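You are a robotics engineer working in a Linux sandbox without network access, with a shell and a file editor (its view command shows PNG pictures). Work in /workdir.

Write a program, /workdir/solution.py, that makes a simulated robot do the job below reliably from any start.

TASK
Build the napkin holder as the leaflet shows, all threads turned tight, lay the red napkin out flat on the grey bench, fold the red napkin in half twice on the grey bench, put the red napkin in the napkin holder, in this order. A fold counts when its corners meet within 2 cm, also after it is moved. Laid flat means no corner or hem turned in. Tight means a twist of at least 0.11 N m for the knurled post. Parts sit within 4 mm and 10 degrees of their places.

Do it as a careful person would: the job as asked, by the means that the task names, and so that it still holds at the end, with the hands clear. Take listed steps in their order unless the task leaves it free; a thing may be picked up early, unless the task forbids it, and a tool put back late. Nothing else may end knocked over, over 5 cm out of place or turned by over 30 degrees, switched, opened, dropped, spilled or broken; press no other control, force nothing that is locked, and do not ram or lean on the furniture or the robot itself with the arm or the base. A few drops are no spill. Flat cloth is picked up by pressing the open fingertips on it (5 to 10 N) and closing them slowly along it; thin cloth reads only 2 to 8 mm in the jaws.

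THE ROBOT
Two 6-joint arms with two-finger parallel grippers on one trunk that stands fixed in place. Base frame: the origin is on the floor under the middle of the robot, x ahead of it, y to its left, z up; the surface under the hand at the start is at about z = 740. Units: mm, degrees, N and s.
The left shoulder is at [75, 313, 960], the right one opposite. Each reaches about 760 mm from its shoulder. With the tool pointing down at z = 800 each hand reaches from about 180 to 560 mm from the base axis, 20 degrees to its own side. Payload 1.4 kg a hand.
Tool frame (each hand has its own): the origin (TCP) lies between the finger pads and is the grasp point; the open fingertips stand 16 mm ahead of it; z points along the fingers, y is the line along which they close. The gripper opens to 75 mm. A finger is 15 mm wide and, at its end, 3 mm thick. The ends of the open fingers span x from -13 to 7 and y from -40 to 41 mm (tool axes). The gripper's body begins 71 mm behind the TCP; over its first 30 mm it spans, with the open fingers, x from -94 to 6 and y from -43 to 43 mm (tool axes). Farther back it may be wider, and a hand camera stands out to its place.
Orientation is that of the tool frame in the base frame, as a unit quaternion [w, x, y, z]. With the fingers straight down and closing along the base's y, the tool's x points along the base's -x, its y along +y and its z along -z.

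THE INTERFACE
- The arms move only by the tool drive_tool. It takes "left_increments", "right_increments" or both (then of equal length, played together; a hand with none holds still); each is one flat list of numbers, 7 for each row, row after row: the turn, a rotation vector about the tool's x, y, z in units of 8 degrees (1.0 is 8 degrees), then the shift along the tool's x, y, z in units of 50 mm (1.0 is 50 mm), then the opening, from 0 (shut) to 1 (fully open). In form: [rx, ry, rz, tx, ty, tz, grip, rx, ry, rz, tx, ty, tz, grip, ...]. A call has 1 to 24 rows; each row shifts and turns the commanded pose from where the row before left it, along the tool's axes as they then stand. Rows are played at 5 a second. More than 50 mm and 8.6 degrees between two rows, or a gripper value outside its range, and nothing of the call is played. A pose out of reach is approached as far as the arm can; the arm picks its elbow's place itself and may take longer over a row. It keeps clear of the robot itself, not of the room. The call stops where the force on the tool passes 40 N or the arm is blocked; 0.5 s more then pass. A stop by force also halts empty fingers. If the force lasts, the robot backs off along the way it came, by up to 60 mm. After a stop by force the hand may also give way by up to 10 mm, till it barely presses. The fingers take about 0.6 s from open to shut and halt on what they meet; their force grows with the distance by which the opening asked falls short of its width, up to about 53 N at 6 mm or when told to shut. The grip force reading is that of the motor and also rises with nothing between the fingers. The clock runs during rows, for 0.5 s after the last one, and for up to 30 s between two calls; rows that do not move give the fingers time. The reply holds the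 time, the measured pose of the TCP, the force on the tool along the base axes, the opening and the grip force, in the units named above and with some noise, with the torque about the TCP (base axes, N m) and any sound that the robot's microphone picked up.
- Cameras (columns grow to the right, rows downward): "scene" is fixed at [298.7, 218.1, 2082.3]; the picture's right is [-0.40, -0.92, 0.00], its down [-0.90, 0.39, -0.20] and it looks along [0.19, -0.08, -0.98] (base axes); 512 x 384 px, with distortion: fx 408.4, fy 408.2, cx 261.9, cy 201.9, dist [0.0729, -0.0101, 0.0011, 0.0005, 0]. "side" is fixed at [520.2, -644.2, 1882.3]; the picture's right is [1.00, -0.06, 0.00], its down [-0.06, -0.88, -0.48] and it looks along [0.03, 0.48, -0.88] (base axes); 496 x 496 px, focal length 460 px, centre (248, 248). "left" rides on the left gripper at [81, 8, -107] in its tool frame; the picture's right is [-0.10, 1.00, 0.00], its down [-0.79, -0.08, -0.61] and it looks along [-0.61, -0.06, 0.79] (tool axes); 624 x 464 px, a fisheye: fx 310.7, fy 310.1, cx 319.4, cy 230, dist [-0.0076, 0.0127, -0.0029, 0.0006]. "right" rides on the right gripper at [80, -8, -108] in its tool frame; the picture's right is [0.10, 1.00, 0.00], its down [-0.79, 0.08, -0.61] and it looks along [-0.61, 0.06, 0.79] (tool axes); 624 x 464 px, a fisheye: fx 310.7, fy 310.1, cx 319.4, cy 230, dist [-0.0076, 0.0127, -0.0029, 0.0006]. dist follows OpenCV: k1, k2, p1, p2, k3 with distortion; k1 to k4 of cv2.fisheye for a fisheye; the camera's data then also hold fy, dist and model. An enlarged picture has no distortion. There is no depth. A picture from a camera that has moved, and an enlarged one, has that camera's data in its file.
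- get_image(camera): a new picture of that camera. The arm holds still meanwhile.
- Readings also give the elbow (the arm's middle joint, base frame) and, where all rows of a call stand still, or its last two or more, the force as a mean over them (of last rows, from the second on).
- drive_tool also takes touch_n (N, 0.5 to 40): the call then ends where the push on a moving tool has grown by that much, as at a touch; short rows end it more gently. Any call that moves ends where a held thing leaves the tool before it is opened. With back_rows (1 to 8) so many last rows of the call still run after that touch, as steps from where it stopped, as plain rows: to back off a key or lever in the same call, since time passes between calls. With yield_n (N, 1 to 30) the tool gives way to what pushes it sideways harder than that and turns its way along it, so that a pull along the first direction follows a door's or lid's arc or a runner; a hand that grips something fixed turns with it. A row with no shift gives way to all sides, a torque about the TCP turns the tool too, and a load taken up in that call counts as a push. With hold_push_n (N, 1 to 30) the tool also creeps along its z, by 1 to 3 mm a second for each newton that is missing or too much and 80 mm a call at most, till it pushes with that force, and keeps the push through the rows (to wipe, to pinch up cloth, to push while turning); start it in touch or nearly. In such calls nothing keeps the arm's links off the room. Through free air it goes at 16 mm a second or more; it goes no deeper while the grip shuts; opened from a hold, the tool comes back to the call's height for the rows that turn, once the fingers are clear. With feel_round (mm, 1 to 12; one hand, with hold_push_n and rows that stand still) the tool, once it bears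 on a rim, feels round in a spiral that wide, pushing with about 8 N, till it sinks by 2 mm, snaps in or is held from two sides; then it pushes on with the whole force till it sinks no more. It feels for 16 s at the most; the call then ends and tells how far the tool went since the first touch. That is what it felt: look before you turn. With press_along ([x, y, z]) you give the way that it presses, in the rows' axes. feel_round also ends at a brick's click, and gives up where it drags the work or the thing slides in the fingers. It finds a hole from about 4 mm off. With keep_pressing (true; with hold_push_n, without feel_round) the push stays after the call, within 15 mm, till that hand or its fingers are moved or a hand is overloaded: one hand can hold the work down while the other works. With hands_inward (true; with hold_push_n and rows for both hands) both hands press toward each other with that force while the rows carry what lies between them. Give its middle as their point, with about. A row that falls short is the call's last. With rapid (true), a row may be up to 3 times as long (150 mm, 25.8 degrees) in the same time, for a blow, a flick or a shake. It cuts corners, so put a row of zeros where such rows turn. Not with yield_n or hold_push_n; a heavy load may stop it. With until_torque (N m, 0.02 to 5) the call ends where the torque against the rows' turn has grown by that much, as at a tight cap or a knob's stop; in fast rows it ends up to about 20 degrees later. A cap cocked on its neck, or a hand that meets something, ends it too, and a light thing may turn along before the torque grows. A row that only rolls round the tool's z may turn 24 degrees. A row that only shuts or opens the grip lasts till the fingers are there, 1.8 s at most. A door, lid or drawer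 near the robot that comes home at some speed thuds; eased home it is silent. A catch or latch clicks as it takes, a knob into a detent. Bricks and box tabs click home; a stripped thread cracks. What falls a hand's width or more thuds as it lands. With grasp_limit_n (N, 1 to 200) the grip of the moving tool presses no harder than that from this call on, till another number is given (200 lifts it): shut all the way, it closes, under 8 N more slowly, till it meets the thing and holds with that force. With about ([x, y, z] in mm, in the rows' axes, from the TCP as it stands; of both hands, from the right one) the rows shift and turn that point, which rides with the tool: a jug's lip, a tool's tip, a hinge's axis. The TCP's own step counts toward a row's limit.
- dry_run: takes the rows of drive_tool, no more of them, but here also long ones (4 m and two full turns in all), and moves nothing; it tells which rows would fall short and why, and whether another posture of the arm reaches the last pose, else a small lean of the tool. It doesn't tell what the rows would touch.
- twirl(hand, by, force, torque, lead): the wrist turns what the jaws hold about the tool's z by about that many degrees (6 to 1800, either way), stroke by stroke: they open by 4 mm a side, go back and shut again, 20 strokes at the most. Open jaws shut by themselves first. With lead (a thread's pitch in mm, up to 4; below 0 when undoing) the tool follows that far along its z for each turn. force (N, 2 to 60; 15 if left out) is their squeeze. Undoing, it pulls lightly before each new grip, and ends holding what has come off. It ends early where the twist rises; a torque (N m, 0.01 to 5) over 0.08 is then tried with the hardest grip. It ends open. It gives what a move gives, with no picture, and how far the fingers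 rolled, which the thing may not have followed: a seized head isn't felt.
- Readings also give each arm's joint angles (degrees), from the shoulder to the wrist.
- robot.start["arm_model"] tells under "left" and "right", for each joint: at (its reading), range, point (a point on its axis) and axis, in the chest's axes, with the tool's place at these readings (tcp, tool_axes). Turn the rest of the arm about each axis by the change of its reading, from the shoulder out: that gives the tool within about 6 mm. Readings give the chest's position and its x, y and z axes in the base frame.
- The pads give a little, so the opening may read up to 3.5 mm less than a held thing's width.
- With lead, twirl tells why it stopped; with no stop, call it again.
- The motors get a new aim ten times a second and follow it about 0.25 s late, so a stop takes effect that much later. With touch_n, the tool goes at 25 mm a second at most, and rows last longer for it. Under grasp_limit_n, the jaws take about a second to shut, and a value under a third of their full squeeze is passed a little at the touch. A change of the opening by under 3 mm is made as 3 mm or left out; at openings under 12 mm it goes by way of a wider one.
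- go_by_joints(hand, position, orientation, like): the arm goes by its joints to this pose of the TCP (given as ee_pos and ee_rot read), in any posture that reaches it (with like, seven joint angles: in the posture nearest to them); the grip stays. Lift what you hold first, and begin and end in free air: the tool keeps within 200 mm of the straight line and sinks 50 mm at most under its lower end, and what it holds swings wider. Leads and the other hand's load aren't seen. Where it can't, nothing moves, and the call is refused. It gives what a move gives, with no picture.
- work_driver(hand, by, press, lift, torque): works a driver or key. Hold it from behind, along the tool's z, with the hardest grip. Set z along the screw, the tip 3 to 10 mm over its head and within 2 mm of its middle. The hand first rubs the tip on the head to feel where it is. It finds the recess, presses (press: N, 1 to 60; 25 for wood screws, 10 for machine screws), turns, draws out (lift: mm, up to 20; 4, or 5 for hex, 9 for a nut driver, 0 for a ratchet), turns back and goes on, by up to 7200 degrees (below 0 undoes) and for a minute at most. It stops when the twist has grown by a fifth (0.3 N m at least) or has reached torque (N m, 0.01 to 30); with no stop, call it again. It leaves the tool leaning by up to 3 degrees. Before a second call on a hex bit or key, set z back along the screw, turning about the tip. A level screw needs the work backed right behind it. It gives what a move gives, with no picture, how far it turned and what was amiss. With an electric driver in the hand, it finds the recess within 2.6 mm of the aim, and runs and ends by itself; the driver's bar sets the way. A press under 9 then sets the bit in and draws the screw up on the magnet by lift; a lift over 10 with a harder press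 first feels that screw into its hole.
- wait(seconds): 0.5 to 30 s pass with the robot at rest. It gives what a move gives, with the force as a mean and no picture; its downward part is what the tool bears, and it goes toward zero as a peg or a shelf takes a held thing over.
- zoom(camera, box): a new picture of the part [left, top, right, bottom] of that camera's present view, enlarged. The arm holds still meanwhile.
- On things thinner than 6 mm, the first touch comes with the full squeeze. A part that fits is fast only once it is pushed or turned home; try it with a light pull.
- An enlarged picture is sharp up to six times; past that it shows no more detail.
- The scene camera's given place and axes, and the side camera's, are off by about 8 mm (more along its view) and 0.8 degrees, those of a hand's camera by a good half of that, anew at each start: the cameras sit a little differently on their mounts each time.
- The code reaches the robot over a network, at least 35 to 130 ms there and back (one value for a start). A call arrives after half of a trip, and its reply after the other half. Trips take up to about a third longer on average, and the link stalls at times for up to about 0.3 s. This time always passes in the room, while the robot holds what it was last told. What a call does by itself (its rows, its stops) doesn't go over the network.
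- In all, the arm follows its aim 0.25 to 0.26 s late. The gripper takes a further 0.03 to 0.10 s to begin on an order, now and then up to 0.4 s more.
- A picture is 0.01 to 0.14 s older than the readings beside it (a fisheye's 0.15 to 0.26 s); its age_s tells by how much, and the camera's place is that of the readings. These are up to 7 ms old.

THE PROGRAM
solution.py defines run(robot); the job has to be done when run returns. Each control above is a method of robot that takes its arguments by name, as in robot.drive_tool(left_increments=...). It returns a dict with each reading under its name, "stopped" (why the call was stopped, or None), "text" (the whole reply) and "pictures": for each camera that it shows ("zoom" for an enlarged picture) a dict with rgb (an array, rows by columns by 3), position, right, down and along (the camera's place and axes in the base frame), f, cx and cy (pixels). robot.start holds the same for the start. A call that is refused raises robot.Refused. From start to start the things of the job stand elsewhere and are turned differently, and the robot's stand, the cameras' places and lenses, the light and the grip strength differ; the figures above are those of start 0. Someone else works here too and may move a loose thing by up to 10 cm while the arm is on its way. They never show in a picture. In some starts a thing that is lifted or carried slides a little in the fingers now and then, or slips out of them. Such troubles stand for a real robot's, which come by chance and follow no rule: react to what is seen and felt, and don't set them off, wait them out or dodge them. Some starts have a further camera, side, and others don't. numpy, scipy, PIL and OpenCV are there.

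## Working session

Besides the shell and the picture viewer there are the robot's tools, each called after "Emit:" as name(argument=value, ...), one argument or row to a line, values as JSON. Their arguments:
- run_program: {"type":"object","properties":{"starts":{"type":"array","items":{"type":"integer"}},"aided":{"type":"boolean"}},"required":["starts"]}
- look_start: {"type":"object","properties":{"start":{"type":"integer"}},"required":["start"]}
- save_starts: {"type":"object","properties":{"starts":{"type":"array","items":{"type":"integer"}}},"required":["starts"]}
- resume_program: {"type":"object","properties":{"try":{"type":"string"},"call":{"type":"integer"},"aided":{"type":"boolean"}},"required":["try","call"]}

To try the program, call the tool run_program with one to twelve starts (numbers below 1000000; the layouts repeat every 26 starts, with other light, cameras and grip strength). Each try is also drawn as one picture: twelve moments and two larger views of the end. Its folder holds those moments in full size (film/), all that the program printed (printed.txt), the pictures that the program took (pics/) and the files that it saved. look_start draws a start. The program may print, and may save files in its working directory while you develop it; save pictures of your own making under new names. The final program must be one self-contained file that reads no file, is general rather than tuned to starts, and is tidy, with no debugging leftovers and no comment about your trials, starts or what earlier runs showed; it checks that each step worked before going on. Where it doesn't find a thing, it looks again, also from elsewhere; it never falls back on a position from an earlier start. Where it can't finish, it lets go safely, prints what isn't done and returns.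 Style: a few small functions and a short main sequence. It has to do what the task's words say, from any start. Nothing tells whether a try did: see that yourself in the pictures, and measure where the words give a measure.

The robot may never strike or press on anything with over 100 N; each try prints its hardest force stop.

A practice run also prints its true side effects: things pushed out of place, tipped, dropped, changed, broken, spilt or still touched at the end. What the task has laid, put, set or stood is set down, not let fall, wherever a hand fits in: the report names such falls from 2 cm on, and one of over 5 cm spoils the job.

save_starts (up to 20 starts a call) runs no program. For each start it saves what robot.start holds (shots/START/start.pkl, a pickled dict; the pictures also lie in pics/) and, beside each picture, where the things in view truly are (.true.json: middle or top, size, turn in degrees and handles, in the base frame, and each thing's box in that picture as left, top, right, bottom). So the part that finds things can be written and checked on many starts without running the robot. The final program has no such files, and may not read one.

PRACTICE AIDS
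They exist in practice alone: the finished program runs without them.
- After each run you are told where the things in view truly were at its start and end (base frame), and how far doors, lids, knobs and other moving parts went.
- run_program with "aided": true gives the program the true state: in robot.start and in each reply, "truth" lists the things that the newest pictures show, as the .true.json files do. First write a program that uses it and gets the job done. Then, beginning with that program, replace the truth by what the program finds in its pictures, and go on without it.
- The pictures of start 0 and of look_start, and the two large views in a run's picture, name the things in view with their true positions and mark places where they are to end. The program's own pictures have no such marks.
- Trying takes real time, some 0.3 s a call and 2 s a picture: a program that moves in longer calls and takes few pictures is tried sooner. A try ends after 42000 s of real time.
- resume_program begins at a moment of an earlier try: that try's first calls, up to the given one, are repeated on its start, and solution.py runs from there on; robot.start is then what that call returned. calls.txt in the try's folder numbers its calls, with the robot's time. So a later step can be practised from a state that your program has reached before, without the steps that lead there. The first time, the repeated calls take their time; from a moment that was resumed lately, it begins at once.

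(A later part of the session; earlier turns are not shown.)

View /workdir/a.png

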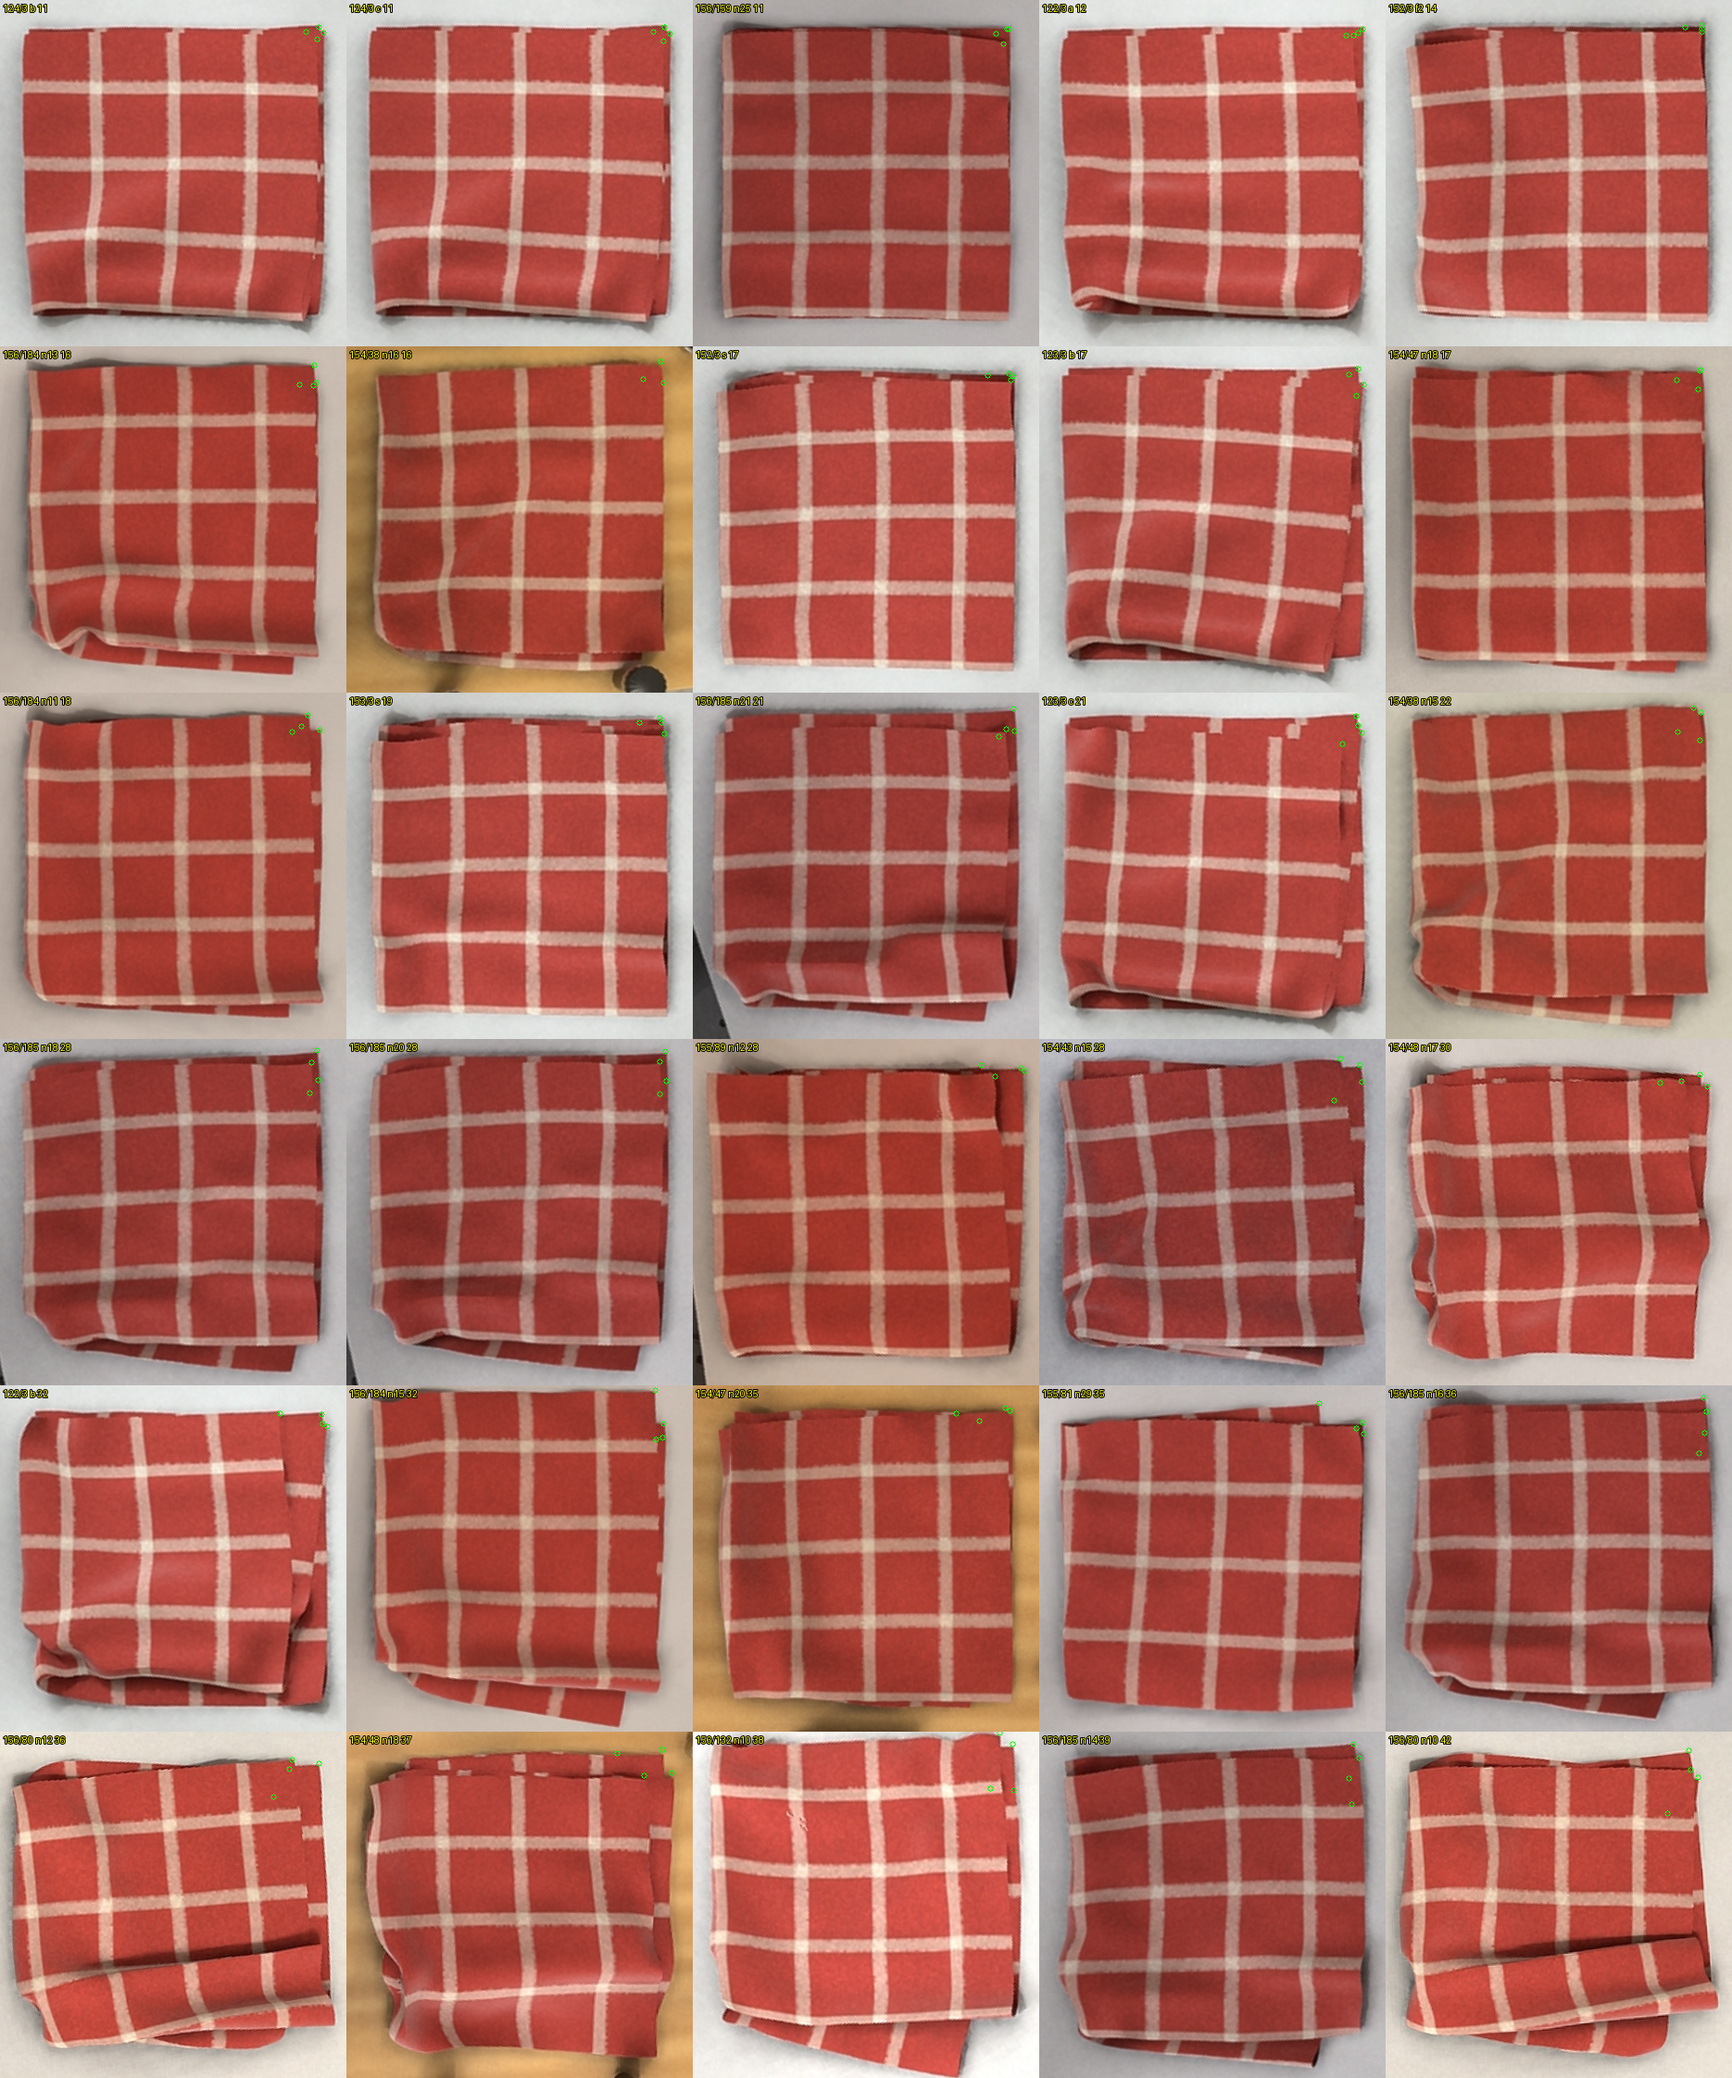

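```bash
cd /workdir/dev; cat > sqf.py <<'E'
from sqv import *
S=sorted(pickle.load(open('/workdir/cache/sq.pk','rb')),key=lambda s:s[2])
S=[s for s in S if (s[0][:3],s[1]) not in [('123','a'),('124','a'),('125','a'),('153','f2'),('155','n31'),('155','n32')] and s[1][0]!='m']
rows=[]
for run,name,g in S:
    c,mid,u,w=oriented_cloth(run,name)
    T=(c.tc-mid)@np.c_[u,w]
    def edge(way,other,a): return (c.edge(mid+c.side(way)[2]*way+a*other,way)-mid)@way
    def marg(way,other,a): return wave_shift(c.margin(way,a*np.sign(square_to(way)@other))*np.exp(-2j*np.pi*46/50))+46
    eu,ew,mu,mw=edge(u,w,62),edge(w,u,62),marg(u,w,62),marg(w,u,62)
    best=min((min(norm(T-(eu-mu+a,ew-mw+b))),a,b) for a in (33.8,41.2) for b in (33.8,41.2) if mu-a>-4 and mw-b>-4) if mu>30 and mw>30 else (9,33.8,33.8)
    xu,xw=mu-best[1],mw-best[2]
    su,sw=2*c.side(u)[2],2*c.side(w)[2]
    lu=[edge(u,w,a)+edge(-u,w,a) for a in (62,0,-62)]; lw=[edge(w,u,a)+edge(-w,u,a) for a in (62,0,-62)]
    fr,size=c.rectangle(); notch=[norm(c.outline-(mid+a*su/2*u+b*sw/2*w)).min() for a,b in ((1,1),(1,-1),(-1,1),(-1,-1))]
    fill=c.share*NAPKIN**2/size.prod(); sq=c.squareness(c.depth>0,u)
    print(f'{run[:3]}/{run[9:]:3} {name:5} {g:3.0f} du {np.ptp(T[:,0]):2.0f} dw {np.ptp(T[:,1]):2.0f} | x {xu:3.0f} {xw:3.0f} e{best[0]:.0f} size {su:.0f} {sw:.0f} lu',*np.int32(lu),'lw',*np.int32(lw),'notch',*['%2.0f'%n for n in notch],f'fill {100*fill:.1f} sq {sq:.2f}')
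E
../py sqf.py
```

```text
124/3   b      11 du 11 dw  8 | x   6   6 e3 size 196 191 lu 195 193 191 lw 188 186 185 notch  4  8  6 10 fill 96.6 sq 0.77
124/3   c      11 du 11 dw  9 | x   6  -1 e3 size 196 192 lu 195 194 193 lw 187 187 188 notch  4  8  5  9 fill 97.2 sq 0.77
156/159 n25    11 du  8 dw 10 | x   1   4 e3 size 187 190 lu 185 184 186 lw 188 187 187 notch  3  4  6  8 fill 98.1 sq 0.82
122/3   a      12 du 11 dw  4 | x   7   5 e1 size 197 190 lu 196 191 190 lw 189 186 184 notch  2 10  7 14 fill 96.8 sq 0.75
152/3   f2     14 du 11 dw  4 | x   3   4 e1 size 195 191 lu 190 183 189 lw 184 187 187 notch  5  4  9 13 fill 95.3 sq 0.79
156/184 n13    16 du 11 dw 13 | x   3   1 e1 size 188 200 lu 177 188 182 lw 199 194 187 notch  5 13  6 25 fill 94.8 sq 0.74
154/38  n16    16 du 13 dw 14 | x   0  10 e3 size 187 202 lu 183 183 185 lw 198 192 183 notch  4 16  9 22 fill 93.4 sq 0.77
152/3   s      17 du 16 dw  4 | x   2   5 e2 size 193 194 lu 191 184 189 lw 185 188 187 notch  6  3 13 11 fill 96.1 sq 0.80
123/3   b      17 du  9 dw 17 | x   7   5 e2 size 196 198 lu 193 192 192 lw 194 188 189 notch  5 12  5 13 fill 94.9 sq 0.69
154/47  n18    17 du 16 dw 13 | x   3   2 e2 size 192 198 lu 188 188 188 lw 194 188 185 notch  7  9  5 13 fill 95.0 sq 0.80
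156/184 n11    18 du 18 dw 11 | x   8   1 e1 size 193 196 lu 183 191 189 lw 195 190 185 notch  9 10  7 19 fill 95.0 sq 0.79
153/3   s      19 du 16 dw 10 | x   1   3 e1 size 192 193 lu 190 184 188 lw 187 189 187 notch  6  3 11 10 fill 96.9 sq 0.79
156/185 n21    21 du 10 dw 18 | x   6  10 e0 size 198 201 lu 194 190 196 lw 199 193 190 notch  4 17 12 24 fill 94.0 sq 0.73
123/3   c      21 du 13 dw 18 | x  13  15 e4 size 197 196 lu 190 194 195 lw 194 188 190 notch  6  9  7 12 fill 95.3 sq 0.71
154/38  n15    22 du 15 dw 21 | x   3   3 e2 size 192 207 lu 188 185 188 lw 208 196 182 notch  6 22 10 25 fill 92.1 sq 0.75
126/24  f2_12  27 du 15 dw 27 | x   6  26 e3 size 196 208 lu 192 191 191 lw 207 198 184 notch  5 20 10 26 fill 92.5 sq 0.66
156/185 n18    28 du  5 dw 28 | x   4   5 e1 size 194 206 lu 191 188 191 lw 203 195 187 notch  4 20 13 29 fill 92.5 sq 0.75
156/185 n20    28 du  4 dw 28 | x   4   5 e1 size 193 205 lu 191 191 186 lw 203 198 187 notch  3 20 12 28 fill 93.0 sq 0.74
155/89  n12    28 du 28 dw  7 | x  16   1 e4 size 205 186 lu 204 195 194 lw 182 184 183 notch  3 10  5 14 fill 96.1 sq 0.77
154/43  n15    28 du 18 dw 27 | x   4   2 e2 size 198 198 lu 195 192 189 lw 198 189 186 notch  8 15 11 20 fill 93.1 sq 0.66
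154/48  n17    30 du 30 dw  8 | x  14   5 e4 size 195 190 lu 193 188 176 lw 184 184 186 notch 11 11 14 18 fill 93.3 sq 0.73
122/3   b      32 du 31 dw  9 | x  28   2 e1 size 200 192 lu 196 198 188 lw 190 189 187 notch  5  6  9 19 fill 96.6 sq 0.70
156/184 n15    32 du  5 dw 32 | x   6   1 e2 size 189 217 lu 186 186 182 lw 216 206 194 notch  8 23  7 37 fill 90.9 sq 0.75
126/9   f2_15  34 du  9 dw 32 | x   4 -11 e9 size 189 206 lu 188 187 185 lw 201 202 205 notch  8  8  4  5 fill 97.4 sq 0.82
154/47  n20    35 du 35 dw  8 | x   3   2 e3 size 190 194 lu 187 187 185 lw 190 191 184 notch  5  7 11 15 fill 95.6 sq 0.79
155/81  n29    35 du 29 dw 20 | x   2  14 e3 size 196 199 lu 196 187 190 lw 198 192 184 notch 14  9 13 12 fill 93.7 sq 0.79
156/185 n16    36 du  5 dw 36 | x   1   6 e1 size 200 207 lu 186 195 194 lw 203 196 188 notch  6 21 17 31 fill 89.6 sq 0.76
156/80  n12    36 du 29 dw 24 | x  16   2 e4 size 208 187 lu 198 203 196 lw 183 181 183 notch 12 16 15 22 fill 92.3 sq 0.67
154/48  n18    37 du 35 dw 17 | x  16  15 e3 size 199 198 lu 193 193 174 lw 194 191 190 notch  8 12 21 22 fill 91.2 sq 0.71
156/132 n10    38 du 15 dw 37 | x   9  -1 e2 size 201 222 lu 197 199 188 lw 210 207 190 notch 12 40 10 37 fill 87.3 sq 0.73
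126/9   s0A_15  39 du  9 dw 37 | x   4  -5 e9 size 190 207 lu 188 188 185 lw 204 204 206 notch  9  7  3  5 fill 97.3 sq 0.79
156/185 n14    39 du  6 dw 39 | x   2   8 e1 size 198 207 lu 191 191 188 lw 205 197 188 notch  8 23 13 24 fill 90.5 sq 0.75
126/9   r16    41 du 15 dw 39 | x   2  -2 e4 size 191 207 lu 186 188 186 lw 203 203 206 notch 11  8  3  3 fill 96.8 sq 0.79
126/9   s1B_15  41 du 15 dw 39 | x   2  -2 e4 size 191 207 lu 186 188 186 lw 203 203 206 notch 11  8  3  3 fill 96.8 sq 0.79
156/80  n10    42 du 19 dw 40 | x   3  10 e1 size 205 196 lu 185 196 199 lw 190 185 181 notch 18 31 15 21 fill 87.0 sq 0.70
156/132 n12    46 du 16 dw 44 | x  14  -1 e1 size 202 223 lu 201 197 169 lw 185 208 184 notch 16 39 10 47 fill 84.2 sq 0.70
143/2   f2     46 du  7 dw 46 | x  11  -5 e9 size 197 176 lu 191 187 189 lw 175 171 173 notch 10 13  2 11 fill 94.7 sq 0.65
122/3   c      47 du 46 dw 12 | x   3  -0 e3 size 204 193 lu 202 200 193 lw 187 189 184 notch  8  7  7 20 fill 95.0 sq 0.64
141/30  n27    52 du 36 dw 39 | x  -1  19 e3 size 193 199 lu 189 190 191 lw 191 175 157 notch 30 16 25 23 fill 84.7 sq 0.74
156/107 n14    53 du 53 dw 38 | x  -0  31 e4 size 208 221 lu 208 203 198 lw 182 206 191 notch 26 36 21 30 fill 84.9 sq 0.64
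131/3   a      60 du 52 dw 31 | x  17   7 e2 size 210 208 lu 207 195 194 lw 192 197 191 notch 28 16 14 10 fill 88.9 sq 0.75
```

```bash
cd /workdir && ls && wc -l src/*.py tests/hooks.py tests/full0.py tests/lab0.py tests/lab1.py
```

```text
a.png
b.png
build.py
cache
ck.txt
dev
hot.sh
old
pics
py
runs
shots
solution.py
src
src_bak_0830
src_bak_1130
src_bak_1340
src_bak_2000
src_bak_lap
st.sh
start0
tests
   241 src/a_geometry.py
   165 src/a_vision.py
    65 src/a_zshapes.py
   207 src/b_robot.py
   207 src/c_plan.py
   206 src/d_survey.py
   331 src/e_parts.py
   662 src/f_assemble.py
   160 src/g_cloth.py
   378 src/h_handling.py
   341 src/i_napkin.py
    73 tests/hooks.py
    25 tests/full0.py
    25 tests/lab0.py
    27 tests/lab1.py
  3113 total
```

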